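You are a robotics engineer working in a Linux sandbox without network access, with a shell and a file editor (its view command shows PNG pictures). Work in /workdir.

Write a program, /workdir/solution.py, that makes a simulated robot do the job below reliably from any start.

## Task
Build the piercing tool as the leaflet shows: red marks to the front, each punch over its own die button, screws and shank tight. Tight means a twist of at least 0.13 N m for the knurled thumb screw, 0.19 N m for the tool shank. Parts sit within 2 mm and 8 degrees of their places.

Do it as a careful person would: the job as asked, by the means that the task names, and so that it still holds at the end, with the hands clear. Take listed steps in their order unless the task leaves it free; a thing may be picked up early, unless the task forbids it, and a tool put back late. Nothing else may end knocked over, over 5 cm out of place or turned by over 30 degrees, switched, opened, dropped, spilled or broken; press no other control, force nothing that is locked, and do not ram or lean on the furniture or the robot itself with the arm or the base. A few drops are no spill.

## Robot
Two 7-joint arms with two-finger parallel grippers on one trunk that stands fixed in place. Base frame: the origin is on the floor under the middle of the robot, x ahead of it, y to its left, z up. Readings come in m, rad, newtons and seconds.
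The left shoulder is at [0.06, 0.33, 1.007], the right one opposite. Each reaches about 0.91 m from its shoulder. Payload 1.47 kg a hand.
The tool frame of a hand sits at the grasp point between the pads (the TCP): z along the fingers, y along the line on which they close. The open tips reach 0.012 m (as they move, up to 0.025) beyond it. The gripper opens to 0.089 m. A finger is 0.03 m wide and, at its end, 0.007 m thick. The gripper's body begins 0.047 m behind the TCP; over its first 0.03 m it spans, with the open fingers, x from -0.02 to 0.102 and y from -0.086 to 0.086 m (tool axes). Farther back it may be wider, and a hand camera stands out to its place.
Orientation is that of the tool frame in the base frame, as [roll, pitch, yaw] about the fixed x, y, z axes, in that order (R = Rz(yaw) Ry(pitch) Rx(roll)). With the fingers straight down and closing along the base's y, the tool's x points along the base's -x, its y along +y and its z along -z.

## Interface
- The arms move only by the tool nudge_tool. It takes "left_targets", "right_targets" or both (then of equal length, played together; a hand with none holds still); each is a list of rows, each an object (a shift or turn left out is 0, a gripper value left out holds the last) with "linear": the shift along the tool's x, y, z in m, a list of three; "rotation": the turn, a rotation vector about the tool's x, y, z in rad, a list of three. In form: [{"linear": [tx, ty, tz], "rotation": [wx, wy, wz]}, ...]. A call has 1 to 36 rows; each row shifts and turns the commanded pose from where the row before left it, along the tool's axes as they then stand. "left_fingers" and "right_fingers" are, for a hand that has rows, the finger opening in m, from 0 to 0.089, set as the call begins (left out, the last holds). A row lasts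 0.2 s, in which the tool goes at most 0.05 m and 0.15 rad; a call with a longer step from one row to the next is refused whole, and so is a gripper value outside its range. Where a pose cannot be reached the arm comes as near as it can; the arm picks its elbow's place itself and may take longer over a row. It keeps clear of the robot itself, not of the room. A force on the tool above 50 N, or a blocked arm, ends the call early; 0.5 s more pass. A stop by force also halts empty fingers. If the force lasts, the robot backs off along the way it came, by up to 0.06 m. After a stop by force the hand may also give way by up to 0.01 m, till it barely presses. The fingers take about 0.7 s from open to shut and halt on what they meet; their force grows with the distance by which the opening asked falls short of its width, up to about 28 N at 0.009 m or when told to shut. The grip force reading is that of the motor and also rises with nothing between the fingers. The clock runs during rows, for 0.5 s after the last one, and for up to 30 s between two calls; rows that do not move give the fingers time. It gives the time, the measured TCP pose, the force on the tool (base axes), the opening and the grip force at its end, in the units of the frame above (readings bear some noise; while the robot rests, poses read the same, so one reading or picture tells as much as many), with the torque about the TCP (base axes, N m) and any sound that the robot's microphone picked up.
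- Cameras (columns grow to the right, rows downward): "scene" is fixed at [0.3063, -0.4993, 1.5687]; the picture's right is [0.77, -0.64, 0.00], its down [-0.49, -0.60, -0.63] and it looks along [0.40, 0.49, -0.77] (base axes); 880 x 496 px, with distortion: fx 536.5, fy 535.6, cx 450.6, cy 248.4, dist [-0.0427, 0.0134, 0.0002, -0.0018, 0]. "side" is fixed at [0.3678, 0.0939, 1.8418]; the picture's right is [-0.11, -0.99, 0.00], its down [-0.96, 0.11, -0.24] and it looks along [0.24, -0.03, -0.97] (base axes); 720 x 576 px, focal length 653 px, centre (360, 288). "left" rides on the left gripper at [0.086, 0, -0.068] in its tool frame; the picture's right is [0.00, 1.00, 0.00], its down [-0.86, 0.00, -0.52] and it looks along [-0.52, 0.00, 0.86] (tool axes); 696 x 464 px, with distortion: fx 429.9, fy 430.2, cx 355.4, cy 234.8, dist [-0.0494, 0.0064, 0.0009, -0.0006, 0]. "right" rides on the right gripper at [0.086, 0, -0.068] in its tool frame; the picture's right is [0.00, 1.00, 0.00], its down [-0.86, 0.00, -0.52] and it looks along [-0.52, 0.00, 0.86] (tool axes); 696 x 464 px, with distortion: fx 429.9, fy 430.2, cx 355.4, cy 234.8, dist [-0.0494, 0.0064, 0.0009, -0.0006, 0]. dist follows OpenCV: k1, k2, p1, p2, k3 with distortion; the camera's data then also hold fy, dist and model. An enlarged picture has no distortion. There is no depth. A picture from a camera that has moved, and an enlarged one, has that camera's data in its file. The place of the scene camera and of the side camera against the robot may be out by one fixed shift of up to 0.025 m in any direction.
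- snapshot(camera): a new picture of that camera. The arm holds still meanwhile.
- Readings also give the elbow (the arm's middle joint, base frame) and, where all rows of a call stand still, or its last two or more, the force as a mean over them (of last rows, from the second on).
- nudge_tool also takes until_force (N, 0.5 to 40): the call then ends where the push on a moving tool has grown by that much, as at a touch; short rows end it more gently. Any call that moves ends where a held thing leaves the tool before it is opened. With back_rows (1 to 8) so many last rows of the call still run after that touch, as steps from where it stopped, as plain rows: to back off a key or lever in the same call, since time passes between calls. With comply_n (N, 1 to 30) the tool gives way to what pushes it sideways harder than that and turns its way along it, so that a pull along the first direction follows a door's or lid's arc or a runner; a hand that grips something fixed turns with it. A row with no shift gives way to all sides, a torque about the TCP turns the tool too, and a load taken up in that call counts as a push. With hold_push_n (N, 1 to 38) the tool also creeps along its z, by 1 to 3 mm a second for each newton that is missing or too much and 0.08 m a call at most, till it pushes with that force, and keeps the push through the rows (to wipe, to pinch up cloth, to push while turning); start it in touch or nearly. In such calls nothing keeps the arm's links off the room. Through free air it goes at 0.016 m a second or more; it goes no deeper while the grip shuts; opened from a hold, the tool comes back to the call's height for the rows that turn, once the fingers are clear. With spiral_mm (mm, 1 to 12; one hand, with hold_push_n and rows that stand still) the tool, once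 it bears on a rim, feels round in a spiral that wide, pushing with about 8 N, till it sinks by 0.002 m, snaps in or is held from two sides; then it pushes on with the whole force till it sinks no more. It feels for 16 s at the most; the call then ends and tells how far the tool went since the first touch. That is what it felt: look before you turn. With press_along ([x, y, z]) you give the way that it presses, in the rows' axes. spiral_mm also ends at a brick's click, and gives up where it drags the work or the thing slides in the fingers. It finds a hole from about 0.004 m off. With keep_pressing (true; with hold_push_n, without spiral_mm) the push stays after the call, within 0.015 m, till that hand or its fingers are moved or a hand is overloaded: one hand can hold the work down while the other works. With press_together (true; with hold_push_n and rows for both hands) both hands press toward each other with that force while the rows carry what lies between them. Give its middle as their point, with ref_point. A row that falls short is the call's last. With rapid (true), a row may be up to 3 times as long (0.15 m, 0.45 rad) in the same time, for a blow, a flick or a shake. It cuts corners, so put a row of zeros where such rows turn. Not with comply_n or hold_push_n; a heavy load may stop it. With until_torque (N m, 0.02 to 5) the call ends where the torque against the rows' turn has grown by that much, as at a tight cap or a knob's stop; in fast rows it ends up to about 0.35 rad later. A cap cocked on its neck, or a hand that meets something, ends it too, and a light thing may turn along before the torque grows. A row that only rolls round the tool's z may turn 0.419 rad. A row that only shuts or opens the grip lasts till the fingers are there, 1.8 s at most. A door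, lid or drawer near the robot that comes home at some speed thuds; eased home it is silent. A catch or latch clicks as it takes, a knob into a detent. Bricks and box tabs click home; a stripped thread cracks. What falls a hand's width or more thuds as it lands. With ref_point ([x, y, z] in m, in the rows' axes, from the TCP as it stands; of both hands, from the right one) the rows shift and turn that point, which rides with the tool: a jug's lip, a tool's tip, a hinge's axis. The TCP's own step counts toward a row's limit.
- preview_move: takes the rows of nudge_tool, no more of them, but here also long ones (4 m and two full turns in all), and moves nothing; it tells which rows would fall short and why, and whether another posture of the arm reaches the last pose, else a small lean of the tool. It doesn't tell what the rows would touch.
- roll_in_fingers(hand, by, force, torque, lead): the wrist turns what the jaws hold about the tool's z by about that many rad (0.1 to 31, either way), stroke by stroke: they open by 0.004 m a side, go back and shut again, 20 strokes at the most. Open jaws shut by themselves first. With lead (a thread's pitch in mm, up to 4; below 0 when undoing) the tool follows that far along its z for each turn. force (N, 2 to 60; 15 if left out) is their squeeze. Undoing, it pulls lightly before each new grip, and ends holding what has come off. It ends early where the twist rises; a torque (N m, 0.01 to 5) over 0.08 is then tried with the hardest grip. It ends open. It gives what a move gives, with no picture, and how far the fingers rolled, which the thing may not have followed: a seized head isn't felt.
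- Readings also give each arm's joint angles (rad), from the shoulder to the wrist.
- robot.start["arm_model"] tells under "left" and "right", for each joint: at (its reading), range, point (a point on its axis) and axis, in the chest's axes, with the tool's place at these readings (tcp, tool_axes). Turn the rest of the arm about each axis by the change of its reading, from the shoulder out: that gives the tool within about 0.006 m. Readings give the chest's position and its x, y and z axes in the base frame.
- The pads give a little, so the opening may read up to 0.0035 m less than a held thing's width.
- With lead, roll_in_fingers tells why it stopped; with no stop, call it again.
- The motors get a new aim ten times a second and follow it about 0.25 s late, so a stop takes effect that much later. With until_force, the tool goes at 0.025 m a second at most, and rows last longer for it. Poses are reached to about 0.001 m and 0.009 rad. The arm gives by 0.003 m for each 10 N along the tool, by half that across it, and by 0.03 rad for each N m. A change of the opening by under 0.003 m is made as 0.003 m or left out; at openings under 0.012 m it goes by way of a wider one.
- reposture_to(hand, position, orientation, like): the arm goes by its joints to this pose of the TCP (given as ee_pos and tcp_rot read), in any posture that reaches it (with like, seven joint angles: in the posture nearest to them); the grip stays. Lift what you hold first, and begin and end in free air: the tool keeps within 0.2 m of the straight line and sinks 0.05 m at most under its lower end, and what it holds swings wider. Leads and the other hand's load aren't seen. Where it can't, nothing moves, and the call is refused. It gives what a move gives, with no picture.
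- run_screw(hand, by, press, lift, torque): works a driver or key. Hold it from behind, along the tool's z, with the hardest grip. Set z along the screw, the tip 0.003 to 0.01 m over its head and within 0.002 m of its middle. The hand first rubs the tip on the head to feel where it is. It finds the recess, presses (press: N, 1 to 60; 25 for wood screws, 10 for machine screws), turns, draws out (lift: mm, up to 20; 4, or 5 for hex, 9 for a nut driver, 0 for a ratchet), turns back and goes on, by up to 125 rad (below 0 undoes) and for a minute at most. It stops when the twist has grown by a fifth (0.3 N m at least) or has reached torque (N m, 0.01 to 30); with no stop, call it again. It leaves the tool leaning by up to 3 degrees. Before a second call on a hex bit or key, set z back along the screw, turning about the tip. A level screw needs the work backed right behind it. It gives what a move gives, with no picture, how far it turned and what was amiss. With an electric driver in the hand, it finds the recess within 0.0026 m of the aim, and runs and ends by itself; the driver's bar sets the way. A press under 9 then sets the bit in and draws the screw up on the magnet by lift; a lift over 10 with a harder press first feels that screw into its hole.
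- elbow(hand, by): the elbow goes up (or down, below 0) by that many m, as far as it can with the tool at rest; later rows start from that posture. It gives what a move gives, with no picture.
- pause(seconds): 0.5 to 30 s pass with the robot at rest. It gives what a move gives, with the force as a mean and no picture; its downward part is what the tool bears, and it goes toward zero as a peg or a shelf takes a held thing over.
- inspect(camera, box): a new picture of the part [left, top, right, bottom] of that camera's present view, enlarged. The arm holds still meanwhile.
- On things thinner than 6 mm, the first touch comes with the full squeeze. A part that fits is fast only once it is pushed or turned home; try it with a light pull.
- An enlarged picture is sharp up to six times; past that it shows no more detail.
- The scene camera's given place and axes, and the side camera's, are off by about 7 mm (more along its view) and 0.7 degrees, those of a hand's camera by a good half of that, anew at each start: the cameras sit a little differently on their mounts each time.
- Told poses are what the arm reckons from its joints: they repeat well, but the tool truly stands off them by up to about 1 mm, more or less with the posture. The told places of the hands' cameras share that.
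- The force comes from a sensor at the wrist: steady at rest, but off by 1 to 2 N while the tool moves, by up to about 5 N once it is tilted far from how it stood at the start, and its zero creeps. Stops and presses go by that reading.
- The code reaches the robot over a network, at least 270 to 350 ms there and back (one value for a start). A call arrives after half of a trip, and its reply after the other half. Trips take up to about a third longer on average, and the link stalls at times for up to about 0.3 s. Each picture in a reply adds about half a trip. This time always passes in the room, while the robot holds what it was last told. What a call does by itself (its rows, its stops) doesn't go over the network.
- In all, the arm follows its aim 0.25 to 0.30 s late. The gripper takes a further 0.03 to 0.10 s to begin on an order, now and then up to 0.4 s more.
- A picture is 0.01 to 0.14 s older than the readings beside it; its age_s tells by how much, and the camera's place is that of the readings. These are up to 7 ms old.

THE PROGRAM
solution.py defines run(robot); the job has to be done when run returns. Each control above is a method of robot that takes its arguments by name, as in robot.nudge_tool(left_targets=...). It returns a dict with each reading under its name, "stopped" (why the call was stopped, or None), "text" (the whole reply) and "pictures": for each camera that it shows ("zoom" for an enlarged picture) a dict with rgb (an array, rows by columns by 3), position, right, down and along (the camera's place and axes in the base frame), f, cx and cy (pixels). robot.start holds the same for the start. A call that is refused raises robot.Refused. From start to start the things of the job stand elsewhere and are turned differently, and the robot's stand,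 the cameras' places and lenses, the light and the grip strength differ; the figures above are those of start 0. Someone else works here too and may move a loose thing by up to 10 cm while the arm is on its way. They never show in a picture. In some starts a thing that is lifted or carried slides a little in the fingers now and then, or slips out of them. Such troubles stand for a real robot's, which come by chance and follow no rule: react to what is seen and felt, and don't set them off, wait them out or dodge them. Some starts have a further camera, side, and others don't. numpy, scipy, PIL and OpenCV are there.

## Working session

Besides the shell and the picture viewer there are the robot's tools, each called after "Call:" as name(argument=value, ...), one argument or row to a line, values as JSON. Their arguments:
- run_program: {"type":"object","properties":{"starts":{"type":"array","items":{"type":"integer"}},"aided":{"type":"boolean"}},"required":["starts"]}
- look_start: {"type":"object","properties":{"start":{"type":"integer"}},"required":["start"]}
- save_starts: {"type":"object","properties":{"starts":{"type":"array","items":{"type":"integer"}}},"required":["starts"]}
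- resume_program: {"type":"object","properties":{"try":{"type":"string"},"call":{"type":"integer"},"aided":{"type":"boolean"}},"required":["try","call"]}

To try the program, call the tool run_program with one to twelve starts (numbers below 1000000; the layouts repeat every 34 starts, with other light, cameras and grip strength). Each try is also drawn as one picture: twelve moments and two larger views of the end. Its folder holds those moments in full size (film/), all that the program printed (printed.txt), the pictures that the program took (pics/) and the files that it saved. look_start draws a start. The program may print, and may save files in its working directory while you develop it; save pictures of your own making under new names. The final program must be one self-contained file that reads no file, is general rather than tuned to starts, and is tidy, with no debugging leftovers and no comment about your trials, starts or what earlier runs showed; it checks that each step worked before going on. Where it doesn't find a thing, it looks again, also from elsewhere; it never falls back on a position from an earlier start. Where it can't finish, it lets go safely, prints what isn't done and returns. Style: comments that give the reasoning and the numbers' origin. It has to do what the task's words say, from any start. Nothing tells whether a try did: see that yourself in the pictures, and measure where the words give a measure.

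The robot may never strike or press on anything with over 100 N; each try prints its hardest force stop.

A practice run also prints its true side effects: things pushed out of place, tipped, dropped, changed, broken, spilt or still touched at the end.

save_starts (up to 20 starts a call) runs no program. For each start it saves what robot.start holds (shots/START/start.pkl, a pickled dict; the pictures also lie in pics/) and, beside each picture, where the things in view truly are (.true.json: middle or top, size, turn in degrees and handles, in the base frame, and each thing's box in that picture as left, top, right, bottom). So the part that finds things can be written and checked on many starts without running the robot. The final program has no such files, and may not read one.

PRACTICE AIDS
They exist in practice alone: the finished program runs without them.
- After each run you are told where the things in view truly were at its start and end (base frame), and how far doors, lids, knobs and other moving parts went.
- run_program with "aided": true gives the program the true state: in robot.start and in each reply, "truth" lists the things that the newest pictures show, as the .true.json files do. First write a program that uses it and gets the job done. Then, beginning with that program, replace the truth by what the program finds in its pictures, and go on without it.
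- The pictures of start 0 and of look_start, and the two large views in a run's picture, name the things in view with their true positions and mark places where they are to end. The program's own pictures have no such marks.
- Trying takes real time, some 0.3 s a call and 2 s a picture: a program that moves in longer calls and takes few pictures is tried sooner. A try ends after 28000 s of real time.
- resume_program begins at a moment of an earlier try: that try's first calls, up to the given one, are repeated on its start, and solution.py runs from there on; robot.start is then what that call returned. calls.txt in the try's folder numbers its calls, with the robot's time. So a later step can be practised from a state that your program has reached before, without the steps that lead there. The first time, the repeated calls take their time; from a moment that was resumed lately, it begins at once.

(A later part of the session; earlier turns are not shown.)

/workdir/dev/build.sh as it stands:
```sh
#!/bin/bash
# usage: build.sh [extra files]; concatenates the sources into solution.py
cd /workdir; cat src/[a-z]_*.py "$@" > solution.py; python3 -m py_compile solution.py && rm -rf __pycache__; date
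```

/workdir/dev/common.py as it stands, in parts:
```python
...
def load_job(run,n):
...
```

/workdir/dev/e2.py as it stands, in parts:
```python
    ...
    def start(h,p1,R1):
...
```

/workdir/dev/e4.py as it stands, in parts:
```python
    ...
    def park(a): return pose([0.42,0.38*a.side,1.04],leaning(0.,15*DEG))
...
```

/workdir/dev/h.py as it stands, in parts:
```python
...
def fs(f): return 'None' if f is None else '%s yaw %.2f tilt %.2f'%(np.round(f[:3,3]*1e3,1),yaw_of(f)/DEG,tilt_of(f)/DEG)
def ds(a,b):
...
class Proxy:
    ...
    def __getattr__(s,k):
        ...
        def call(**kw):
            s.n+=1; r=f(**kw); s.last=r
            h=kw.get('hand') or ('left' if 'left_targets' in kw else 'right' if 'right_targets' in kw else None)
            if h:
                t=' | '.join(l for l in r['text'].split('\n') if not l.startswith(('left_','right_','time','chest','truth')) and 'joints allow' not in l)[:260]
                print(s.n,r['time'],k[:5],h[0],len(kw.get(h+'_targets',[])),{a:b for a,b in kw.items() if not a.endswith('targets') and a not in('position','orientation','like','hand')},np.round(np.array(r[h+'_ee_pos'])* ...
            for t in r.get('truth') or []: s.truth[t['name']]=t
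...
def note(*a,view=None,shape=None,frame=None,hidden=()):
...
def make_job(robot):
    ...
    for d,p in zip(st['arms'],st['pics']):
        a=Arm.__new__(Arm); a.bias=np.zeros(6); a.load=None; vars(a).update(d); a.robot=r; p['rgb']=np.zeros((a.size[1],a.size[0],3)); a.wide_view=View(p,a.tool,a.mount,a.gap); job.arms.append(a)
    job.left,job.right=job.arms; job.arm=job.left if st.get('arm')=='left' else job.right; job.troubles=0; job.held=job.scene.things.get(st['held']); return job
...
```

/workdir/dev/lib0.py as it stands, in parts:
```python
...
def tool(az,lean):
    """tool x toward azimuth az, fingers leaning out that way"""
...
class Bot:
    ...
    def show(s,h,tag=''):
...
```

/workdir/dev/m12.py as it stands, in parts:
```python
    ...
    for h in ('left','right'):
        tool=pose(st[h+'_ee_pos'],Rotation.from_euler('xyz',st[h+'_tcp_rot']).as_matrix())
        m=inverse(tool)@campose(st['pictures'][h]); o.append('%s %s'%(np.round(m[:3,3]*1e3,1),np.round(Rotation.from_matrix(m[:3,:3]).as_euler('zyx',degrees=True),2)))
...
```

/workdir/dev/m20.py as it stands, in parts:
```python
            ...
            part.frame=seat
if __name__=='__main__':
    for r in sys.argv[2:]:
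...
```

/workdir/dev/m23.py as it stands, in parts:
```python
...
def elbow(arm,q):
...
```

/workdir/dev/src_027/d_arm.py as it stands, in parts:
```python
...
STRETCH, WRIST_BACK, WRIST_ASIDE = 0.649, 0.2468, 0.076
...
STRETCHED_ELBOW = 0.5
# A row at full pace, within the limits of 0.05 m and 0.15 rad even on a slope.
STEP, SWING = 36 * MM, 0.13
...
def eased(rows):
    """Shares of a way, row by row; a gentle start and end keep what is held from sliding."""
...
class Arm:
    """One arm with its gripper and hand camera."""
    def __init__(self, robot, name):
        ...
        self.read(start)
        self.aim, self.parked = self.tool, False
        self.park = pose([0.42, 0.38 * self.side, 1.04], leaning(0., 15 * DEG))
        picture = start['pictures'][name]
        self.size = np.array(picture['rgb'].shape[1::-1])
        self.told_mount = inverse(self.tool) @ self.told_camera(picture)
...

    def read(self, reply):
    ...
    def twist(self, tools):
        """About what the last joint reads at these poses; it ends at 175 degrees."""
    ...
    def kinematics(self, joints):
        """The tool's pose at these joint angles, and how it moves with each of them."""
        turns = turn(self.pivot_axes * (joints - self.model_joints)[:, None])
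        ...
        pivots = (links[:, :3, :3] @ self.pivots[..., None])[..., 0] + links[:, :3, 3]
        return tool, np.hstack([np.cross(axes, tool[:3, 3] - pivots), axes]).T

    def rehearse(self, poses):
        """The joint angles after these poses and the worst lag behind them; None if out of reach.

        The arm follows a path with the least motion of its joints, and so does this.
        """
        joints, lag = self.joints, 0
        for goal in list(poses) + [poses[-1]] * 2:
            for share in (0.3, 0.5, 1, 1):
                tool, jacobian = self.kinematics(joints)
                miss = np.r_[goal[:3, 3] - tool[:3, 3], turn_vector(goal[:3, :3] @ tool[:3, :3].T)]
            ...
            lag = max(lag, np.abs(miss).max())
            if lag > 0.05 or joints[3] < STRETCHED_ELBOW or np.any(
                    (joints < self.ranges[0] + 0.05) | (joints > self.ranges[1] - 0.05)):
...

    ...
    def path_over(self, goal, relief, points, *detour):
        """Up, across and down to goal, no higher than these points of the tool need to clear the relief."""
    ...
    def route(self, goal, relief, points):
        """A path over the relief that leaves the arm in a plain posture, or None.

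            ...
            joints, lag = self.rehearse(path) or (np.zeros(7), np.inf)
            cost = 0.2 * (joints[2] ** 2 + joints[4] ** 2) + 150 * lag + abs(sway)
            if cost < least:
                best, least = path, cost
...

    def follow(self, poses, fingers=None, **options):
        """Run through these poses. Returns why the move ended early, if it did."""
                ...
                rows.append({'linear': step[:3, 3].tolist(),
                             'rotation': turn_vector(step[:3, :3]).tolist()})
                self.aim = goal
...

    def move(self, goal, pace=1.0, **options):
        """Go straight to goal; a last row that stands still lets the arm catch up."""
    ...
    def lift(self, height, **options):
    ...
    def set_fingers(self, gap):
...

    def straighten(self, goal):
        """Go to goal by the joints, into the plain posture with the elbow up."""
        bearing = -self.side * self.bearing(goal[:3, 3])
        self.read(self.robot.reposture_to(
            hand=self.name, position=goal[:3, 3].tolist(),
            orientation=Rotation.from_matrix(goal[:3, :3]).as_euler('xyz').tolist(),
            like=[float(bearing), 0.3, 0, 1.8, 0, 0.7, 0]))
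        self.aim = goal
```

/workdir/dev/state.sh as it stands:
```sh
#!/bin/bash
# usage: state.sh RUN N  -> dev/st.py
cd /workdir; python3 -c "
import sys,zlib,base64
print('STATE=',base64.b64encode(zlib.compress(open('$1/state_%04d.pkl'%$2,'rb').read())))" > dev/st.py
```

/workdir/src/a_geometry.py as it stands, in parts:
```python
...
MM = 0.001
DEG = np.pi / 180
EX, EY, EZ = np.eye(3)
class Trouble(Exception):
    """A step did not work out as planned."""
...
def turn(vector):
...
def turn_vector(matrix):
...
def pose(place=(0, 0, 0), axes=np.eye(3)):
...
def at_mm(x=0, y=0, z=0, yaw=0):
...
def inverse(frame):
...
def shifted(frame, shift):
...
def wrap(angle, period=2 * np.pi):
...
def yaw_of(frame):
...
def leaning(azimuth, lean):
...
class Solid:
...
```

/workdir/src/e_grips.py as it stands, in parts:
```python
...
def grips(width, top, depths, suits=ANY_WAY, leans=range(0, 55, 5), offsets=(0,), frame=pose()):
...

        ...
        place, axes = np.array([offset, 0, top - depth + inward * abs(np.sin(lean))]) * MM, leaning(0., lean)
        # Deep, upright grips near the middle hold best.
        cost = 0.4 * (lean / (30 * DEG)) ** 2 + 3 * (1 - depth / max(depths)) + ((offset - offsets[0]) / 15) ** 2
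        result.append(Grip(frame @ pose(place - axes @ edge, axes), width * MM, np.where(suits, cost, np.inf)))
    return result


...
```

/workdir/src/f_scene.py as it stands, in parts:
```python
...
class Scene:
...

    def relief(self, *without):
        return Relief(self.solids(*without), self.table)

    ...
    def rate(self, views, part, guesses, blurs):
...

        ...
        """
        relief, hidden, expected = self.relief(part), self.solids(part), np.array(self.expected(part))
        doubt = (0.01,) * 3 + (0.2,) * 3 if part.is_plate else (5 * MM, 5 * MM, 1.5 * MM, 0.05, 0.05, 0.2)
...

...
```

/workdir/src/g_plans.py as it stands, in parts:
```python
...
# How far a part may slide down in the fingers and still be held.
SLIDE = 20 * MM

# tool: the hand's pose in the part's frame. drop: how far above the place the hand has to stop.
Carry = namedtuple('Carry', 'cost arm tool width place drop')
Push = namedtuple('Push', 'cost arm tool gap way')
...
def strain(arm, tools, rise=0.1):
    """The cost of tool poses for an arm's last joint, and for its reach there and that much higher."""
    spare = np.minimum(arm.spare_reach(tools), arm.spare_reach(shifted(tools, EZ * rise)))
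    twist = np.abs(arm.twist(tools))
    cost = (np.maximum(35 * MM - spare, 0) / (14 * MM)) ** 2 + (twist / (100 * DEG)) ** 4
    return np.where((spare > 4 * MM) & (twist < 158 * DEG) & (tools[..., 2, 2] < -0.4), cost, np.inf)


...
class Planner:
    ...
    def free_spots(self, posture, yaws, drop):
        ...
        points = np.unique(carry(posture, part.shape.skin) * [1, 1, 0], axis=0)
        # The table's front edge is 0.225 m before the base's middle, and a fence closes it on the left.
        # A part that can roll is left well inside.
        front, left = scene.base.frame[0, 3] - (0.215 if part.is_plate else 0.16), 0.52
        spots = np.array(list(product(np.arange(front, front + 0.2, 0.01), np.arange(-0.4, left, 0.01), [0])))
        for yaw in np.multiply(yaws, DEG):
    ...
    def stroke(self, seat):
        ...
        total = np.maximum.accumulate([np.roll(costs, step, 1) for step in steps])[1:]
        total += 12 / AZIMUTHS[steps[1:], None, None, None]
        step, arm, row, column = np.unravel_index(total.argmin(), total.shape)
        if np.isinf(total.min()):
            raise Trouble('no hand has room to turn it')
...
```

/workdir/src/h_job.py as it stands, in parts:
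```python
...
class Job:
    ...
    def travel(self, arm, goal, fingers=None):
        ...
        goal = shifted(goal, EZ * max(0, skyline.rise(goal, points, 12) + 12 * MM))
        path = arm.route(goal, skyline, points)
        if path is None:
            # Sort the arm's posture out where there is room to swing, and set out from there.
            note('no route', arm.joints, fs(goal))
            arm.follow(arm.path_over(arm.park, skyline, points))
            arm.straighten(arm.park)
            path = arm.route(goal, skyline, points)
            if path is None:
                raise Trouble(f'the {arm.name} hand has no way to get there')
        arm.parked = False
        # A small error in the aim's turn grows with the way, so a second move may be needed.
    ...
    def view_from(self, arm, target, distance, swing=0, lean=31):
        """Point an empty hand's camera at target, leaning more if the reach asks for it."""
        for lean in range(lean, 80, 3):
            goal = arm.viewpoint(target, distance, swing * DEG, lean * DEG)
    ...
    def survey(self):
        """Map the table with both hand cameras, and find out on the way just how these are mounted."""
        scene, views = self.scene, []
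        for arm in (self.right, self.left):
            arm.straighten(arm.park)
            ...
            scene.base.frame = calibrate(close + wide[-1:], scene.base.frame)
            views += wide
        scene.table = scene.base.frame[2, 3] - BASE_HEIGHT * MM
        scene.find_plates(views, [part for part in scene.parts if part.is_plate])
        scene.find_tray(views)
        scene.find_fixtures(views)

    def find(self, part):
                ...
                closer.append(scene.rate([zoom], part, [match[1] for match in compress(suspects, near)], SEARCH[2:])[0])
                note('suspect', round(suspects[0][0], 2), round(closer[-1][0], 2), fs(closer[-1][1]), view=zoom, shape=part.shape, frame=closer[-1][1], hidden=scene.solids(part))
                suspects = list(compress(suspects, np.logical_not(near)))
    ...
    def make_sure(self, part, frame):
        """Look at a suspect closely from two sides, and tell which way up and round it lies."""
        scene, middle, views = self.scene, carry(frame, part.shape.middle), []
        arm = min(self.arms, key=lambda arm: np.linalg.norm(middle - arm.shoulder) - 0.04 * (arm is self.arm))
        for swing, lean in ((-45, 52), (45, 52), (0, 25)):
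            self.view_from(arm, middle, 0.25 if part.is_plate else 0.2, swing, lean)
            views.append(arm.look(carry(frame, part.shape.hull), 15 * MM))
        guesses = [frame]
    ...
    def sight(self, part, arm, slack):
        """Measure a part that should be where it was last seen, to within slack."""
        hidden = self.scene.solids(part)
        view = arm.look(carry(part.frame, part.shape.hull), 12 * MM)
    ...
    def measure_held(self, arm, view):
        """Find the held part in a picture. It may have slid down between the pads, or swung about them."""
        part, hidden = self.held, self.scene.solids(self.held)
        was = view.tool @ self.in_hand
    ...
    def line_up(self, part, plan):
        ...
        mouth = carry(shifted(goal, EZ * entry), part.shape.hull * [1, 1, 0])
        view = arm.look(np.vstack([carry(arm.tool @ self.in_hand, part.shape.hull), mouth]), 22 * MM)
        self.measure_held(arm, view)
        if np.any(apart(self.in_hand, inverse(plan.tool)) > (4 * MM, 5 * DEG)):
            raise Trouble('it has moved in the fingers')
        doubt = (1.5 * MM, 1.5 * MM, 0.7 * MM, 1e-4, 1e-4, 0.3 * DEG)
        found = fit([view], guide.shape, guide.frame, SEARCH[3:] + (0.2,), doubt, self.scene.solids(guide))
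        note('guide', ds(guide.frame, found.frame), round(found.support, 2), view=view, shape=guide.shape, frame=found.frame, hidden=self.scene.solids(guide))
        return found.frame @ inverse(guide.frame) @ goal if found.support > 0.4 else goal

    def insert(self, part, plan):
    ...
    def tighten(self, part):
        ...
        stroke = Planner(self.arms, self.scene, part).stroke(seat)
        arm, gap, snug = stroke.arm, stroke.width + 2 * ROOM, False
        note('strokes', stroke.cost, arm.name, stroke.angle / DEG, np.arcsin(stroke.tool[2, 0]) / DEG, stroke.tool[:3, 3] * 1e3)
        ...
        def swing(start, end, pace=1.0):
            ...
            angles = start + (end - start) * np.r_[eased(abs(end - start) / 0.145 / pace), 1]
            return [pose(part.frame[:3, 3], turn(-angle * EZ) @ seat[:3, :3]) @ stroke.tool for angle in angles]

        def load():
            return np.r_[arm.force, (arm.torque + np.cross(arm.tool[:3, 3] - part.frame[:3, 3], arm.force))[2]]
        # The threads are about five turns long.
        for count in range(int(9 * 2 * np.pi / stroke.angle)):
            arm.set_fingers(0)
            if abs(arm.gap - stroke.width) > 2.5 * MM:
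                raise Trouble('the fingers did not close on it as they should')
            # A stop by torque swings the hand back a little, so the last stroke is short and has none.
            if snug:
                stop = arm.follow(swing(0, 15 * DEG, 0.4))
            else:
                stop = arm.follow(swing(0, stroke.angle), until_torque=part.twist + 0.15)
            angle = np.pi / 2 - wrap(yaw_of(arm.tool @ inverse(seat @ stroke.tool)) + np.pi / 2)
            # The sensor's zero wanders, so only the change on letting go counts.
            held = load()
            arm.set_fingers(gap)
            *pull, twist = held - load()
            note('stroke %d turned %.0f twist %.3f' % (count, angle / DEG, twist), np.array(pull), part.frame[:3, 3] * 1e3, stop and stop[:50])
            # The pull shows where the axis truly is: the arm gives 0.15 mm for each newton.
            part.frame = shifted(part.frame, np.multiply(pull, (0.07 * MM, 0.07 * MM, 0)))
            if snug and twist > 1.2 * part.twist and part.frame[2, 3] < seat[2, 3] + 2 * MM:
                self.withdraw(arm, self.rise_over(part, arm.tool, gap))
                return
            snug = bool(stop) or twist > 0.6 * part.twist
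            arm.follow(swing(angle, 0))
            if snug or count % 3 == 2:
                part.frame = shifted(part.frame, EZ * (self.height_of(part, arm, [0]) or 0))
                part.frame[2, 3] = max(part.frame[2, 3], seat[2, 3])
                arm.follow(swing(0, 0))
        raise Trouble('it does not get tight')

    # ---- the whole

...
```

View /workdir/v/t.png

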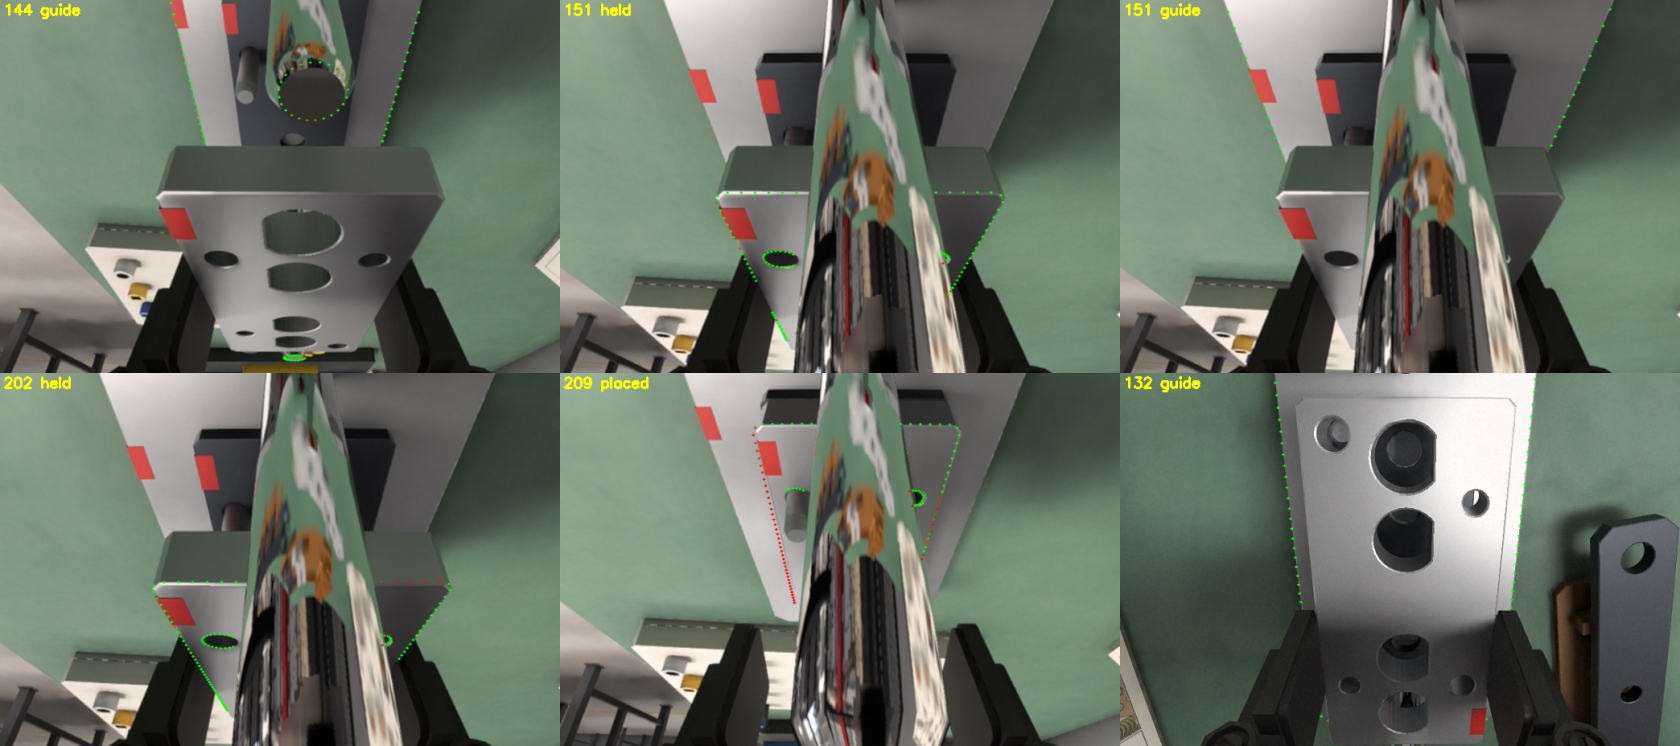

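```bash
cd /workdir && cat > dev/e8.py <<'E'
@guarded
def run(job):
    sc=job.scene; arm=job.left; r=job.robot
    def up(by=0.3):
        t=r.last['time']; q=arm.joints; e=r.last['left_elbow']; was=arm.tool
        rep=r.elbow(hand='left',by=by); arm.read(rep)
        note('elbow',q,e,'->',arm.joints,rep['left_elbow'],'dt %.1f'%(rep['time']-t),ds(was,arm.tool),'|'.join(l for l in rep['text'].split('\n') if not l.startswith(('left_','right_','time','chest','truth')))[:300])
    b=sc.base.frame
    job.travel(arm,shifted(b@pose(EZ*0.15,leaning(50*DEG,45*DEG)),0)); up(); up()
    job.travel(arm,shifted(b@pose(EZ*0.15,leaning(10*DEG,45*DEG)),0)); up()
    job.travel(arm,shifted(b@pose(EZ*0.15,leaning(68*DEG,20*DEG)),0)); up(); up(0.01)
    top=b@at_mm(-78,0,100)
    for depth in (16,7):
        g=grips(14,0,(depth,),leans=(20,))[0]
        at=lambda a: top@at_mm(yaw=130*DEG-a)@g.tool
        job.travel(arm,at(0),0.022); arm.move(at(0),until_force=8)
        def load(): return np.r_[arm.force,(arm.torque+np.cross(arm.tool[:3,3]-top[:3,3],arm.force))[2]]
        def one(tag,angles,shut=True,**o):
            if shut: arm.set_fingers(0)
            stop=arm.follow([at(a) for a in angles],**o); h=load(); ff=r.last['left_finger_force']
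            ang=np.pi/2-wrap(yaw_of(arm.tool@inverse(at(0)))+np.pi/2)
            arm.follow([arm.aim]); h2=load()
            arm.set_fingers(0.022); f=load()
            note(depth,tag,o,'ang %.0f'%(ang/DEG),'twist %.3f later %.3f'%((h-f)[3],(h2-f)[3]),(h-f)[:3],ff,stop and stop[:60])
            arm.follow([at(a) for a in ang*(1-np.r_[eased(abs(ang)/0.145),1])])
        A=50*DEG; e=A*np.r_[eased(A/0.145),1]; lin=np.arange(1,7)*0.145; slow=np.arange(1,13)*0.03
        for k in range(2):
            one('eased',e); one('lin',lin); one('slow',slow); one('tiny',np.arange(1,13)*0.01)
        for t in (0.08,0.11,0.14,0.17): one('stop',e,until_torque=t)
        if depth==16:
            for t in (0.02,0.04,0.06): one('free',e,False,until_torque=t)
        arm.lift(0.04)
E
dev/state.sh runs/028_start1 33 && dev/build.sh dev/st.py dev/h.py dev/e8.py
```

```text
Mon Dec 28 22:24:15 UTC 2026
```

Call:
resume_program(
  try="runs/028_start1",
  call=33,
  aided=true,
)

```text
start 1: the program ran to its end; ended at 321 s after 147 calls; force stops 0; side effects: none; picture: runs/029_start1/film.png
truly, at the start (base frame, m): packing plate middle [0.606, 0.338, 0.761], turned -82.0 degrees; die plate middle [0.716, 0.183, 0.751], turned -15.0 degrees; stripper plate middle [0.692, 0.391, 0.764], turned 72.0 degrees; punch holder middle [0.86, 0.43, 0.773], turned -91.0 degrees; backing plate middle [0.592, 0.109, 0.762], turned -79.0 degrees; round die button middle [0.585, -0.17, 0.77], turned -94.0 degrees; round punch middle [0.644, -0.174, 0.772], turned -94.0 degrees; square die button middle [0.581, -0.22, 0.77], turned -94.0 degrees; square punch middle [0.64, -0.224, 0.772], turned -94.0 degrees; oblong die button middle [0.577, -0.27, 0.77], turned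 -94.0 degrees; oblong punch middle [0.636, -0.274, 0.772], turned -94.0 degrees; triangular die button middle [0.574, -0.319, 0.77], turned -94.0 degrees; triangular punch middle [0.633, -0.324, 0.772], turned -94.0 degrees; dowel pin middle [0.699, -0.178, 0.769], turned -94.0 degrees; die spring middle [0.758, -0.183, 0.792], turned -94.0 degrees; dowel pin middle [0.695, -0.228, 0.769], turned -94.0 degrees
truly, at the end (base frame, m): packing plate middle [0.606, 0.338, 0.761], turned -82.0 degrees; die plate middle [0.716, 0.183, 0.751], turned -15.0 degrees; stripper plate middle [0.692, 0.391, 0.764], turned 72.0 degrees; punch holder middle [0.86, 0.43, 0.773], turned -91.0 degrees; backing plate middle [0.592, 0.109, 0.762], turned -79.0 degrees; round die button middle [0.585, -0.17, 0.77], turned -94.0 degrees; round punch middle [0.644, -0.174, 0.772], turned -94.0 degrees; square die button middle [0.581, -0.22, 0.77], turned -94.0 degrees; square punch middle [0.64, -0.224, 0.772], turned -94.0 degrees; oblong die button middle [0.577, -0.27, 0.77], turned -94.0 degrees; oblong punch middle [0.636, -0.274, 0.772], turned -94.0 degrees; triangular die button middle [0.574, -0.319, 0.77], turned -94.0 degrees; triangular punch middle [0.633, -0.324, 0.772], turned -94.0 degrees; dowel pin middle [0.699, -0.178, 0.769], turned -94.0 degrees; die spring middle [0.758, -0.183, 0.792], turned -94.0 degrees; dowel pin middle [0.695, -0.228, 0.769], turned -94.0 degrees
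```

```bash
cd /workdir; cat runs/029_start1/log.txt | cut -c1-330
```

```text
36 elbow [ 0.01  0.61  0.47  1.8   0.16  0.05 -0.55] [0.2649, 0.3039, 1.221] -> [ 0.15  0.58  0.35  1.77  0.57  0.09 -0.88] [0.2559, 0.2811, 1.2261] dt 1.5 [ 0.41  0.37 -0.16] [-0.48  0.11  0.37] left hand out of reach, approached as far as the arm can: row 1
37 elbow [ 0.15  0.58  0.35  1.77  0.57  0.09 -0.88] [0.2559, 0.2811, 1.2261] -> [ 0.16  0.58  0.34  1.77  0.56  0.09 -0.87] [0.2559, 0.2811, 1.2261] dt 1.1 [-0.56 -0.46  0.01] [ 0.11 -0.06 -0.  ] left hand out of reach, approached as far as the arm can: row 1
39 elbow [-0.17  0.8   0.63  1.42  0.41  0.73 -1.45] [0.3019, 0.3401, 1.1799] -> [-0.05  0.76  0.46  1.4   0.58  0.78 -1.53] [0.2972, 0.3189, 1.1871] dt 1.3 [ 0.59 -0.14  0.73] [-0.08  0.06 -0.16] left hand out of reach, approached as far as the arm can: row 1
41 elbow [ 0.59  0.67 -0.21  1.39  0.17  0.75 -0.04] [0.2509, 0.2149, 1.2038] -> [ 0.59  0.67 -0.21  1.39  0.17  0.75 -0.04] [0.2511, 0.2149, 1.205] dt 1.2 [ 0.19  0.15 -0.04] [0. 0. 0.] left hand out of reach, approached as far as the arm can: row 1
42 elbow [ 0.59  0.67 -0.21  1.39  0.17  0.75 -0.04] [0.2511, 0.2149, 1.205] -> [ 0.59  0.67 -0.21  1.39  0.17  0.75 -0.04] [0.2511, 0.2149, 1.205] dt 1.2 [-0.03 -0.    0.09] [0. 0. 0.] 
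48 16 eased {} ang 50 twist 0.225 later 0.208 [-0.4  0.7  0.5] 28.0 None
53 16 lin {} ang 50 twist 0.143 later -0.120 [ 3.5 -1.   0.1] 28.3 None
58 16 slow {} ang 20 twist 0.246 later 0.160 [ 5.4 -3.1 -0.1] 27.8 None
63 16 tiny {} ang 6 twist 0.237 later 0.096 [ 2.7 -1.9  0. ] 27.5 None
68 16 eased {} ang 50 twist 0.218 later -0.157 [ 2.  -1.4 -0.2] 27.5 None
73 16 lin {} ang 50 twist 0.144 later -0.201 [0.3 0.7 0.5] 28.1 None
78 16 slow {} ang 20 twist 0.251 later 0.245 [ 3.1 -1.8  0. ] 28.0 None
83 16 tiny {} ang 7 twist 0.279 later 0.272 [ 3.9 -1.8  0. ] 27.9 None
88 16 stop {'until_torque': 0.08} ang 2 twist -0.298 later -0.300 [-0.4 -0.6  0.7] 28.2 stopped in row 3 (left hand): the torque grew by the amount 
93 16 stop {'until_torque': 0.11} ang 0 twist -0.321 later -0.308 [0.  0.1 0.2] 28.7 stopped in row 2 (left hand): the torque grew by the amount 
98 16 stop {'until_torque': 0.14} ang 8 twist -0.184 later -0.067 [-0.1  0.4  0.9] 27.7 stopped in row 3 (left hand): the torque grew by the amount 
103 16 stop {'until_torque': 0.17} ang 7 twist -0.074 later 0.022 [-1.5  1.   1.1] 28.5 stopped in row 3 (left hand): the torque grew by the amount 
107 16 free {'until_torque': 0.02} ang 50 twist -0.001 later -0.000 [0.  0.1 0. ] 0.0 None
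111 16 free {'until_torque': 0.04} ang 50 twist -0.011 later -0.012 [0.  0.1 0. ] 0.1 None
115 16 free {'until_torque': 0.06} ang 50 twist 0.000 later 0.000 [0.  0.  0.1] 0.1 None
123 7 eased {} ang 50 twist 0.179 later 0.169 [-4.2  1.2  3.7] 27.5 None
128 7 lin {} ang 50 twist 0.200 later 0.030 [ 0.4  1.3 -0.1] 27.7 None
133 7 slow {} ang 20 twist 0.156 later 0.166 [-3.4  1.   2.9] 28.0 None
138 7 tiny {} ang 7 twist 0.110 later 0.141 [ 0.9 -0.4 -2.4] 28.4 None
143 7 eased {} ang 50 twist 0.180 later 0.170 [-7.9  1.9  5.1] 27.9 None
148 7 lin {} ang 50 twist 0.150 later -0.050 [-0.2  1.7 -0.2] 28.2 None
153 7 slow {} ang 20 twist 0.216 later 0.176 [-3.8  0.9  2. ] 28.2 None
158 7 tiny {} ang 7 twist 0.290 later 0.240 [ 0.1 -0.9 -1.7] 27.8 None
163 7 stop {'until_torque': 0.08} ang 1 twist -0.170 later -0.170 [0.5 0.  0.3] 28.7 stopped in row 2 (left hand): the torque grew by the amount 
168 7 stop {'until_torque': 0.11} ang 0 twist -0.110 later -0.070 [0.2 0.4 0.3] 27.8 stopped in row 2 (left hand): the torque grew by the amount 
173 7 stop {'until_torque': 0.14} ang 1 twist -0.311 later -0.242 [-1.   0.4  0.9] 28.2 stopped in row 2 (left hand): the torque grew by the amount 
178 7 stop {'until_torque': 0.17} ang 0 twist -0.211 later -0.201 [-1.   0.2 -0.2] 27.8 stopped in row 2 (left hand): the torque grew by the amount 
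180 END
```

```bash
cd /workdir && cat dev/m19.py; grep -E "^(15(1[7-9]|2[0-3]|3[3-9])) " runs/028_start3/trace.txt | sed 's/F \[.*//' | cut -c1-150
```

```text
exec(open('/workdir/dev/common.py').read())
job=load_job('runs/019_start2',33); sc=job.scene
def truth(s):
    T={}
    for f in glob.glob(f'shots/{s}/pics/*.true.json'):
        d=json.load(open(f)); d=d if isinstance(d,list) else d['things']
        for t in d: T.setdefault(t['name'],t)
    return T
for s in range(17):
    T=truth(s); print(s,*['%s (%.3f %.3f %.0f t%d)'%(n[:4],*T[n]['centre'][:2],wrap(T[n]['yaw']+90,360),T[n]['tilt']) for n in('packing plate','die plate','stripper plate','punch holder','backing plate')])
1517 3192.4 nudge r 5 {} [710.6  22.3 886.6] [ 0.55  0.95 -0.4   1.02  1.    1.18 -1.62] 
1519 3197.1 nudge r 14 {'right_fingers': 0.089} [ 719.7 -273.   860. ] [ 0.69  0.78 -0.84  1.56  0.84  0.9  -0.83] 
1521 3199.1 nudge r 1 {'right_fingers': 0.033} [ 719.7 -272.8  860. ] [ 0.7   0.78 -0.84  1.56  0.84  0.9  -0.83] 
1522 3200.4 nudge r 2 {} [ 720.3 -272.7  845.2] [ 0.68  0.8  -0.81  1.57  0.87  0.87 -0.85] 
1533 3221.4 nudge r 1 {'right_fingers': 0.0298} [706.   27.  889.6] [ 0.93  0.98 -0.78  1.09  0.75  1.04 -0.35] 
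1534 3223.6 nudge r 6 {} [706.2  26.7 933.6] [ 0.9   0.94 -0.79  1.02  0.71  1.13 -0.32] 
1536 3229.0 nudge r 18 {} [ 418.9 -379.5 1040. ] [ 0.53 -0.73 -0.53  2.44 -0.41  1.11  0.21] 
1537 3233.4 nudge l 16 {'left_fingers': 0.089} [702.6  22.  933.5] [-2.3  -0.87  2.63  1.03 -0.02  1.16  1.23] 
1539 3235.7 nudge l 1 {'left_fingers': 0.033} [702.5  22.5 933. ] [-2.3  -0.87  2.63  1.03 -0.02  1.16  1.23] 
```

```bash
cd /workdir && python3 - <<'E'
import re
def sub(f,a,b,n=1):
    s=open(f).read(); assert s.count(a)>=1,(f,a); open(f,'w').write(s.replace(a,b) if n==0 else s.replace(a,b,n))
d='src/d_arm.py'
sub(d,"""# A row at full pace,""","""# A fence stands along the table's left edge, at this y. Elbow and wrist bulge 0.1 m from their joints.
FENCE, BULGE = 0.55, 0.11
# A row at full pace,""")
sub(d,'''        """The tool's pose at these joint angles, and how it moves with each of them."""''',
 '''        """The tool's pose at these joint angles, how it moves with each of them, and the joints' places."""''')
sub(d,"""        return tool, np.hstack([np.cross(axes, tool[:3, 3] - pivots), axes]).T
""","""        return tool, np.hstack([np.cross(axes, tool[:3, 3] - pivots), axes]).T, pivots
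""")
sub(d,'''the worst lag behind them; None if out of reach.
''','''the worst lag behind them; None if they will not do.
''')
sub(d,"""        joints, lag = self.joints, 0
        for goal""","""        joints, lag = self.joints, 0
        leftmost = max(FENCE - BULGE, self.kinematics(joints)[2][3:5, 1].max() + 5 * MM)
        for goal""")
sub(d,"tool, jacobian = self.kinematics(joints)","tool, jacobian, pivots = self.kinematics(joints)")
sub(d,"if lag > 0.05 or joints[3] < STRETCHED_ELBOW or np.any(","if lag > 0.05 or joints[3] < STRETCHED_ELBOW or pivots[3:5, 1].max() > leftmost or np.any(")
sub(d,"""            cost = 0.2 * (joints[2] ** 2 + joints[4] ** 2) + 150 * lag + abs(sway)
""","""            flipped = max(-joints[5], 0) * abs(joints[4])
            cost = 0.2 * (joints[2] ** 2 + joints[4] ** 2) + flipped + 150 * lag + abs(sway)
""")
sub(d,'''    def straighten(self, goal):
        """Go to goal by the joints, into the plain posture with the elbow up."""
        bearing = -self.side * self.bearing(goal[:3, 3])
        self.read(self.robot.reposture_to(
            hand=self.name, position=goal[:3, 3].tolist(),
            orientation=Rotation.from_matrix(goal[:3, :3]).as_euler('xyz').tolist(),
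            like=[float(bearing), 0.3, 0, 1.8, 0, 0.7, 0]))
        self.aim = goal
''','''    def straighten(self):
        """Go to the parking pose by the joints, into the plain posture with the elbow up."""
        self.read(self.robot.reposture_to(
            hand=self.name, position=self.park[:3, 3].tolist(),
            orientation=Rotation.from_matrix(self.park[:3, :3]).as_euler('xyz').tolist(),
            like=[-0.15, -0.6, 0, 2.4, 0, 1, 0]))
        self.aim, self.parked = self.park, True

    def tidy(self):
        """Undo the sideways drift of the elbow, which every move adds to."""
        if self.parked and np.abs(self.joints[[0, 2, 4]]).max() > 0.6:
            self.straighten()
        elif abs(self.joints[2]) > 0.4 and self.joints[1] > 0.3:
            self.read(self.robot.elbow(hand=self.name, by=0.3))
''')
sub(d,"""        self.aim, self.parked = self.tool, False
""","""        self.aim, self.parked = self.tool, False
        # How far off their known poses this arm has last seen things, by name: the arms disagree by about 1 mm.
        self.offsets = {}
""")
g='src/g_plans.py'
sub(g,'''    """The cost of tool poses for an arm's last joint, and for its reach there and that much higher."""''',
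'''    """The cost of tool poses for an arm's last joint, for its reach there and that much higher, and for the fence."""''')
sub(g,"""    cost = (np.maximum(35 * MM - spare, 0) / (14 * MM)) ** 2 + (twist / (100 * DEG)) ** 4
    return np.where((spare > 4 * MM) & (twist < 158 * DEG) & (tools[..., 2, 2] < -0.4), cost, np.inf)
""","""    wrist, camera = (tools[..., 1, :] @ [*point, 1] for point in (-WRIST_BACK * EZ, arm.mount[:3, 3]))
    room = FENCE - np.maximum(wrist + BULGE, camera + 30 * MM)
    cost = (np.maximum(35 * MM - np.array([spare, room]), 0) ** 2).sum(0) / (14 * MM) ** 2 + (twist / (100 * DEG)) ** 4
    return np.where((spare > 4 * MM) & (room > 0) & (twist < 158 * DEG) & (tools[..., 2, 2] < -0.4), cost, np.inf)
""")
sub(g,"""        total += 12 / AZIMUTHS[steps[1:], None, None, None]
""","""        total += 12 / AZIMUTHS[steps[1:], None, None, None]
        total[AZIMUTHS[steps[1:]] < LAST_STROKE] = np.inf
""")
sub(g,"""SLIDE = 20 * MM
""","""SLIDE = 20 * MM
# The turn that finishes a threaded part; no stroke is shorter.
LAST_STROKE = 45 * DEG
""")
sub(g,"""        # The table's front edge is 0.225 m before the base's middle, and a fence closes it on the left.
        # A part that can roll is left well inside.
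        front, left = scene.base.frame[0, 3] - (0.215 if part.is_plate else 0.16), 0.52
""","""        # The table's front edge is 0.225 m before the base's middle. A part that can roll is left well inside.
        front, left = scene.base.frame[0, 3] - (0.215 if part.is_plate else 0.16), FENCE - 30 * MM
""")
e='src/e_grips.py'
sub(e,"""        # Deep, upright grips near the middle hold best.
        cost = 0.4 * (lean / (30 * DEG)) ** 2 + 3 * (1 - depth / max(depths)) + ((offset - offsets[0]) / 15) ** 2
""","""        # Deep, upright grips near the middle hold best; leaning back, the camera sees little of the place.
        cost = (0.4 * (lean / (30 * DEG)) ** 2 + 3 * (1 - depth / max(depths)) + ((offset - offsets[0]) / 15) ** 2
                + 1.0 * (lean < 0))
""")
f='src/f_scene.py'
sub(f,'''    def relief(self, *without):''','''    def screens(self, *without):
        """What blocks the view: the solids, a little lower, so that parts flush with them still show."""
        return [Solid(solid.frame, solid.half - EZ * 1.5 * MM, solid.round) for solid in self.solids(*without)]

    def relief(self, *without):''')
sub(f,"self.relief(part), self.solids(part), np.array","self.relief(part), self.screens(part), np.array")
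h='src/h_job.py'
sub(h,"""        path = arm.route(goal, skyline, points)
        if path is None:
            # Sort the arm's posture out where there is room to swing, and set out from there.
            note('no route', arm.joints, fs(goal))
            arm.follow(arm.path_over(arm.park, skyline, points))
            arm.straighten(arm.park)
            path = arm.route(goal, skyline, points)
            if path is None:
                raise Trouble(f'the {arm.name} hand has no way to get there')
""","""        arm.tidy()
        path = arm.route(goal, skyline, points)
        if path is None:
            # Sort the arm's posture out where there is room to swing, and set out from there.
            note('no route', arm.joints, fs(goal))
            roomy = pose([0.55, 0.22 * arm.side, 1.02], arm.aim[:3, :3])
            if not arm.parked:
                arm.follow(arm.route(roomy, skyline, points) or arm.path_over(roomy, skyline, points))
            arm.straighten()
            path = arm.route(goal, skyline, points)
            if path is None:
                raise Trouble(f'the {arm.name} hand has no way to get there')
""")
sub(h,"""            arm.straighten(arm.park)
            arm.parked = True
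        for arm in self.arms:
            wide""","""            arm.straighten()
        for arm in self.arms:
            wide""")
sub(h,"""        scene, views = self.scene, []
        for arm in (self.right""","""        scene, views, bases = self.scene, [], []
        for arm in (self.right""")
sub(h,"""            views += wide
""","""            views += wide
            bases.append(scene.base.frame)
        for arm, base in zip(self.arms, bases):
            arm.offsets['base'] = inverse(scene.base.frame) @ base
""")
sub(h,"""        for swing, lean in ((-45, 52), (45, 52), (0, 25)):
            self.view_from(arm, middle, 0.25 if part.is_plate else 0.2, swing, lean)
""","""        for aside, lean in ((-0.07, 31), (0.07, 31), (0, 55)):
            self.view_from(arm, middle + aside * EY, 0.25 if part.is_plate else 0.2, 0, lean)
""")
sub(h,"Look at a suspect closely from two sides,","Look at a suspect closely from three places,")
sub(h,"""        \"\"\"Point an empty hand's camera at target, leaning more if the reach asks for it.\"\"\"
""","""        \"\"\"Point an empty hand's camera at target, or as near to it as the fence and the reach allow.\"\"\"
        target = np.minimum(target, [np.inf, FENCE - BULGE, np.inf])
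""")
sub(h,"hidden = self.scene.solids(part)","hidden = self.scene.screens(part)",0)
sub(h,"hidden=scene.solids(part)","hidden=scene.screens(part)",0)
sub(h,"part, hidden = self.held, self.scene.solids(self.held)","part, hidden = self.held, self.scene.screens(self.held)")
sub(h,"""        doubt = (1.5 * MM, 1.5 * MM, 0.7 * MM, 1e-4, 1e-4, 0.3 * DEG)
        found = fit([view], guide.shape, guide.frame, SEARCH[3:] + (0.2,), doubt, self.scene.solids(guide))
""","""        # What this picture does not tell is left as the arm has seen it before.
        doubt = (1 * MM, 1 * MM, 0.5 * MM, 1e-4, 1e-4, 0.3 * DEG)
        found = fit([view], guide.shape, guide.frame @ arm.offsets.setdefault(guide.name, pose()),
                    SEARCH[3:] + (0.2,), doubt, self.scene.solids(guide))
        if found.support > 0.4:
            arm.offsets[guide.name] = inverse(guide.frame) @ found.frame
""")
sub(h,"""        return found.frame @ inverse(guide.frame) @ goal if found.support > 0.4 else goal
""","""        return guide.frame @ arm.offsets[guide.name] @ inverse(guide.frame) @ goal
""")
sub(h,"""np.vstack([carry(arm.tool @ self.in_hand, part.shape.hull), mouth]), 22 * MM)""","""np.vstack([carry(arm.tool @ self.in_hand, part.shape.hull), mouth]),
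                        (50 if part.is_plate else 22) * MM)""")
s=open(h).read()
a=s.index("        def load():\n"); b=s.index("    # ---- the whole")
s=s[:a]+'''        # The threads are about five turns long.
        for count in range(int(8 * 2 * np.pi / stroke.angle)):
            arm.set_fingers(0)
            if abs(arm.gap - stroke.width) > 2.5 * MM:
                raise Trouble('the fingers did not close on it as they should')
            if firm == 2:
                # A stop by torque swings the hand back, so the last stroke has none, and lets go while it turns.
                arm.follow(swing(0, 0.85 * LAST_STROKE, 0.6))
                note('last stroke', arm.force, arm.torque)
                arm.follow(swing(0.85 * LAST_STROKE, LAST_STROKE, 0.3), fingers=gap)
                return self.withdraw(arm, self.rise_over(part, arm.tool, gap))
            stop = arm.follow(swing(0, stroke.angle), until_torque=1.08 * part.twist)
            angle = np.pi / 2 - wrap(yaw_of(arm.tool @ inverse(seat @ stroke.tool)) + np.pi / 2)
            # The pull that ends on letting go shows where the axis truly is: the arm gives 0.15 mm for each newton.
            pull = arm.force
            arm.set_fingers(gap)
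            note('stroke %d turned %.0f' % (count, angle / DEG), pull - arm.force, part.frame[:3, 3] * 1e3, stop and stop[:50])
            part.frame = shifted(part.frame, (pull - arm.force) * [0.07 * MM, 0.07 * MM, 0])
            arm.follow(swing(angle, 0))
            if stop or count % 3 == 2:
                part.frame = shifted(part.frame, EZ * (self.height_of(part, arm, [0]) or 0))
                part.frame[2, 3] = max(part.frame[2, 3], seat[2, 3])
                arm.follow(swing(0, 0))
            # It is tight if it is right down and two strokes in a row have met the twist.
            firm = firm + 1 if 'torque' in (stop or '') and part.frame[2, 3] < seat[2, 3] + 2.5 * MM else 0
        raise Trouble('it does not get tight')

'''+s[b:]
s=s.replace("arm, gap, snug = stroke.arm, stroke.width + 2 * ROOM, False","arm, gap, firm = stroke.arm, stroke.width + 2 * ROOM, 0")
s=s.replace("for angle in angles]\n\n        # The threads","for angle in angles]\n        # The threads")
open(h,'w').write(s)
sub('dev/h.py',"a.bias=np.zeros(6); a.load=None;","a.bias=np.zeros(6); a.load=None; a.offsets={};")
E
cat > dev/dry.py <<'E'
"""Kinematic dry run of the whole job on the true layouts: no vision, arm by least joint motion."""
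exec(open('/workdir/dev/common.py').read())
def truth(s):
    T={}
    for f in glob.glob(f'/workdir/shots/{s}/pics/*.true.json'):
        for t in json.load(open(f))['things']: T.setdefault(t['name'],t)
    return T
def true_scene(sc,s):
    T=truth(s); b=T['round die button']; ref=load_job('runs/028_start1',33).scene
    sc.table=0.7392; sc.base.frame=ref.base.frame; sc.things['leaflet'].frame=ref.things['leaflet'].frame
    tray=pose(b['centre'],turn(EZ*b['yaw']*DEG))@at_mm(75,109,0); tray[2,3]=0.7632; sc.things['tray'].frame=tray
    for p in sc.parts:
        if not p.is_plate: p.frame=sc.tray_place(p).frame
    lev=lambda t,z: pose([*t['centre'][:2],z],turn(EZ*t['yaw']*DEG))
    sc.things['rack'].frame=lev(T['packing plate'],sc.table)@at_mm(y=128); sc.things['stand'].frame=lev(T['backing plate'],sc.table)
    for p in sc.parts:
        if p.is_plate:
            t=T[p.name]; rel=sc.relief(); best=None
            for a in range(0,360,5):
                f=pose(np.array(t['centre'])-EZ*0.0008,turn(t['tilt']*DEG*turn(a*DEG*EZ)@EX)@turn(EZ*t['yaw']*DEG))@pose(-p.shape.middle)
                r=rel.rise(f,p.shape.skin,0)
                if best is None or r<best[0]: best=r,f
            p.frame=best[1]
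class Fake:
    Refused=KeyError
    def __init__(s,start): s.start=start; s.q={}; s.cmd={}; s.gap={'left':OPEN,'right':OPEN}; s.n=0; s.t=0; s.ymax=np.zeros(2); s.calls={}; s.bad=[]
    def bind(s,job):
        s.job=job; s.arm={a.name:a for a in job.arms}
        for a in job.arms: s.q[a.name]=a.joints; s.cmd[a.name]=a.kinematics(a.joints)[0]
    def reply(s,k,dt):
        s.n+=1; s.t+=dt+0.9; s.calls[k]=s.calls.get(k,0)+1; r={'stopped':None}
        for h,a in s.arm.items():
            t=a.kinematics(s.q[h])[0]
            r.update({h+'_ee_pos':t[:3,3],h+'_tcp_rot':Rotation.from_matrix(t[:3,:3]).as_euler('xyz'),h+'_wrist_force':np.zeros(3),h+'_ft_torque':np.zeros(3),h+'_finger_gap':s.gap[h],h+'_joint angles':s.q[h]})
        return r
    def ik(s,h,goal,shares,q=None,damp=1e-3):
        a=s.arm[h]; q=s.q[h] if q is None else q
        for share in shares:
            t,J,p=a.kinematics(q); m=np.r_[goal[:3,3]-t[:3,3],turn_vector(goal[:3,:3]@t[:3,:3].T)]
            q=np.clip(q+share*J.T@np.linalg.solve(J@J.T+damp*np.eye(6),m),*a.ranges)
        s.q[h]=q; s.ymax=np.maximum(s.ymax,p[3:5,1]); return np.abs(m).max()
    def nudge_tool(s,**k):
        h='left' if 'left_targets' in k else 'right'; rows=k[h+'_targets']
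        if h+'_fingers' in k: s.gap[h]=k[h+'_fingers'] or s.width
        for r in rows:
            assert np.linalg.norm(r['linear'])<=0.05 and np.linalg.norm(r['rotation'])<=0.15,r
            s.cmd[h]=s.cmd[h]@pose(r['linear'],turn(r['rotation'])); m=s.ik(h,s.cmd[h],(0.2,0.4,0.7,1,1,1),damp=5e-4)
        m=s.ik(h,s.cmd[h],(1,)*8)
        if m>1e-3: s.bad.append((s.n,h,round(m,4)))
        return s.reply('nudge',0.2*len(rows))
    def elbow(s,hand,by):
        a=s.arm[hand]; z=lambda q:a.kinematics(q)[2][3,2]
        for _ in range(200):
            q=s.q[hand]; n=np.linalg.svd(a.kinematics(q)[1])[2][-1]*0.03; best=max((q+n,q-n),key=z)
            if z(best)<z(q)+1e-4: break
            s.ik(hand,s.cmd[hand],(1,1),best)
        return s.reply('elbow',0.5)
    def reposture_to(s,hand,position,orientation,like):
        s.cmd[hand]=pose(position,Rotation.from_euler('xyz',orientation).as_matrix()); s.ik(hand,s.cmd[hand],(0.3,)*6+(1,)*6,np.array(like,float))
        return s.reply('reposture',4)
def dry(s,verbose=False):
    ref=load_job('runs/028_start1',33)
    r=Fake(pickle.load(open(f'/workdir/shots/{s}/start.pkl','rb'))); job=Job(r); r.bind(job); sc=job.scene; true_scene(sc,s)
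    for a in job.arms: a.read(r.reply('x',0)); a.aim=a.tool; a.straighten()
    out=[]
    def note(*a,**k):
        if a[0] in('no route','TROUBLE') or verbose and a[0] in sc.things or a[0] in sc.things and (float(a[1].split()[1 if 'PUSH' in a[1] else 0])>6): out.append(' '.join(map(str,a))[:150])
    globals()['note']=note
    job.sight=lambda *a:None; job.line_up=lambda part,plan:plan.place.frame; job.measure_held=lambda *a:None; job.height_of=lambda *a:0.0
    Arm.look=lambda *a,**k:None
    take=job.take
    def take2(part,plan): r.width=plan.width; take(part,plan)
    job.take=take2
    def find(part):
        arm=min(job.arms,key=lambda arm:np.linalg.norm(part.middle-arm.shoulder)-0.04*(arm is job.arm))
        job.view_from(arm,np.r_[part.middle[:2],sc.table],0.33)
        for aside,lean in ((-0.07,31),(0.07,31),(0,55)): job.view_from(arm,part.middle+aside*EY,0.25 if part.is_plate else 0.2,0,lean)
    job.find=find
    def tighten(part):
        seat=shifted(sc.seat_of(part).frame,-EZ*part.thread); st=Planner(job.arms,sc,part).stroke(seat); arm=st.arm; part.frame=seat
        job.reach_for(part,arm,st.tool,st.width+2*ROOM); q0=arm.joints
        for k in range(12):
            for a,b in ((0,st.angle),(st.angle,0)): arm.follow([pose(seat[:3,3],turn(-x*EZ)@seat[:3,:3])@st.tool for x in a+(b-a)*eased(st.angle/0.145)])
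        if verbose: out.append('stroke %s %.0f %s %s'%(arm.name,st.angle/DEG,q0,arm.joints))
        job.withdraw(arm,0.03)
    job.tighten=tighten
    for part in sc.parts:
        if FIND: find(part)
        if not job.fit_part(part): break
        if FIND: find(part)
    job.stand_clear()
    print(s,'done' if all(p.done for p in sc.parts) else 'FAILED','t %.0f'%r.t,r.calls,'ymax',r.ymax,r.bad[:4]); print(*['    '+o for o in out[:40 if verbose else 12]],sep='\n',flush=True)
FIND='find' in sys.argv
if __name__=='__main__':
    for s in sys.argv[1:]:
        if s.isdigit(): dry(int(s),'v' in sys.argv)
E
time python3 dev/dry.py 1 3 2>&1 | tail -40
```

```text
1 done t 917 {'x': 2, 'reposture': 2, 'nudge': 341, 'elbow': 7} ymax [0.38 0.39] []
    packing plate  6.7 l az0 l20 at [28  0  6] w56 d3.5 spare 183 32 tw 89 71 to [711  30 761] y-0
3 done t 926 {'x': 2, 'reposture': 2, 'nudge': 350, 'elbow': 8} ymax [0.38 0.41] []
    packing plate  6.7 l az0 l15 at [20  0  0] w56 d5.2 spare 234 27 tw 92 69 to [711  30 761] y-0
    stripper plate  15.2 l az180 l15 at [-13   0   5] w56 d0.0 spare 22 253 tw 69 67 to [556 340 757] y-150
real	0m39.840s
user	0m38.446s
sys	0m1.380s
```

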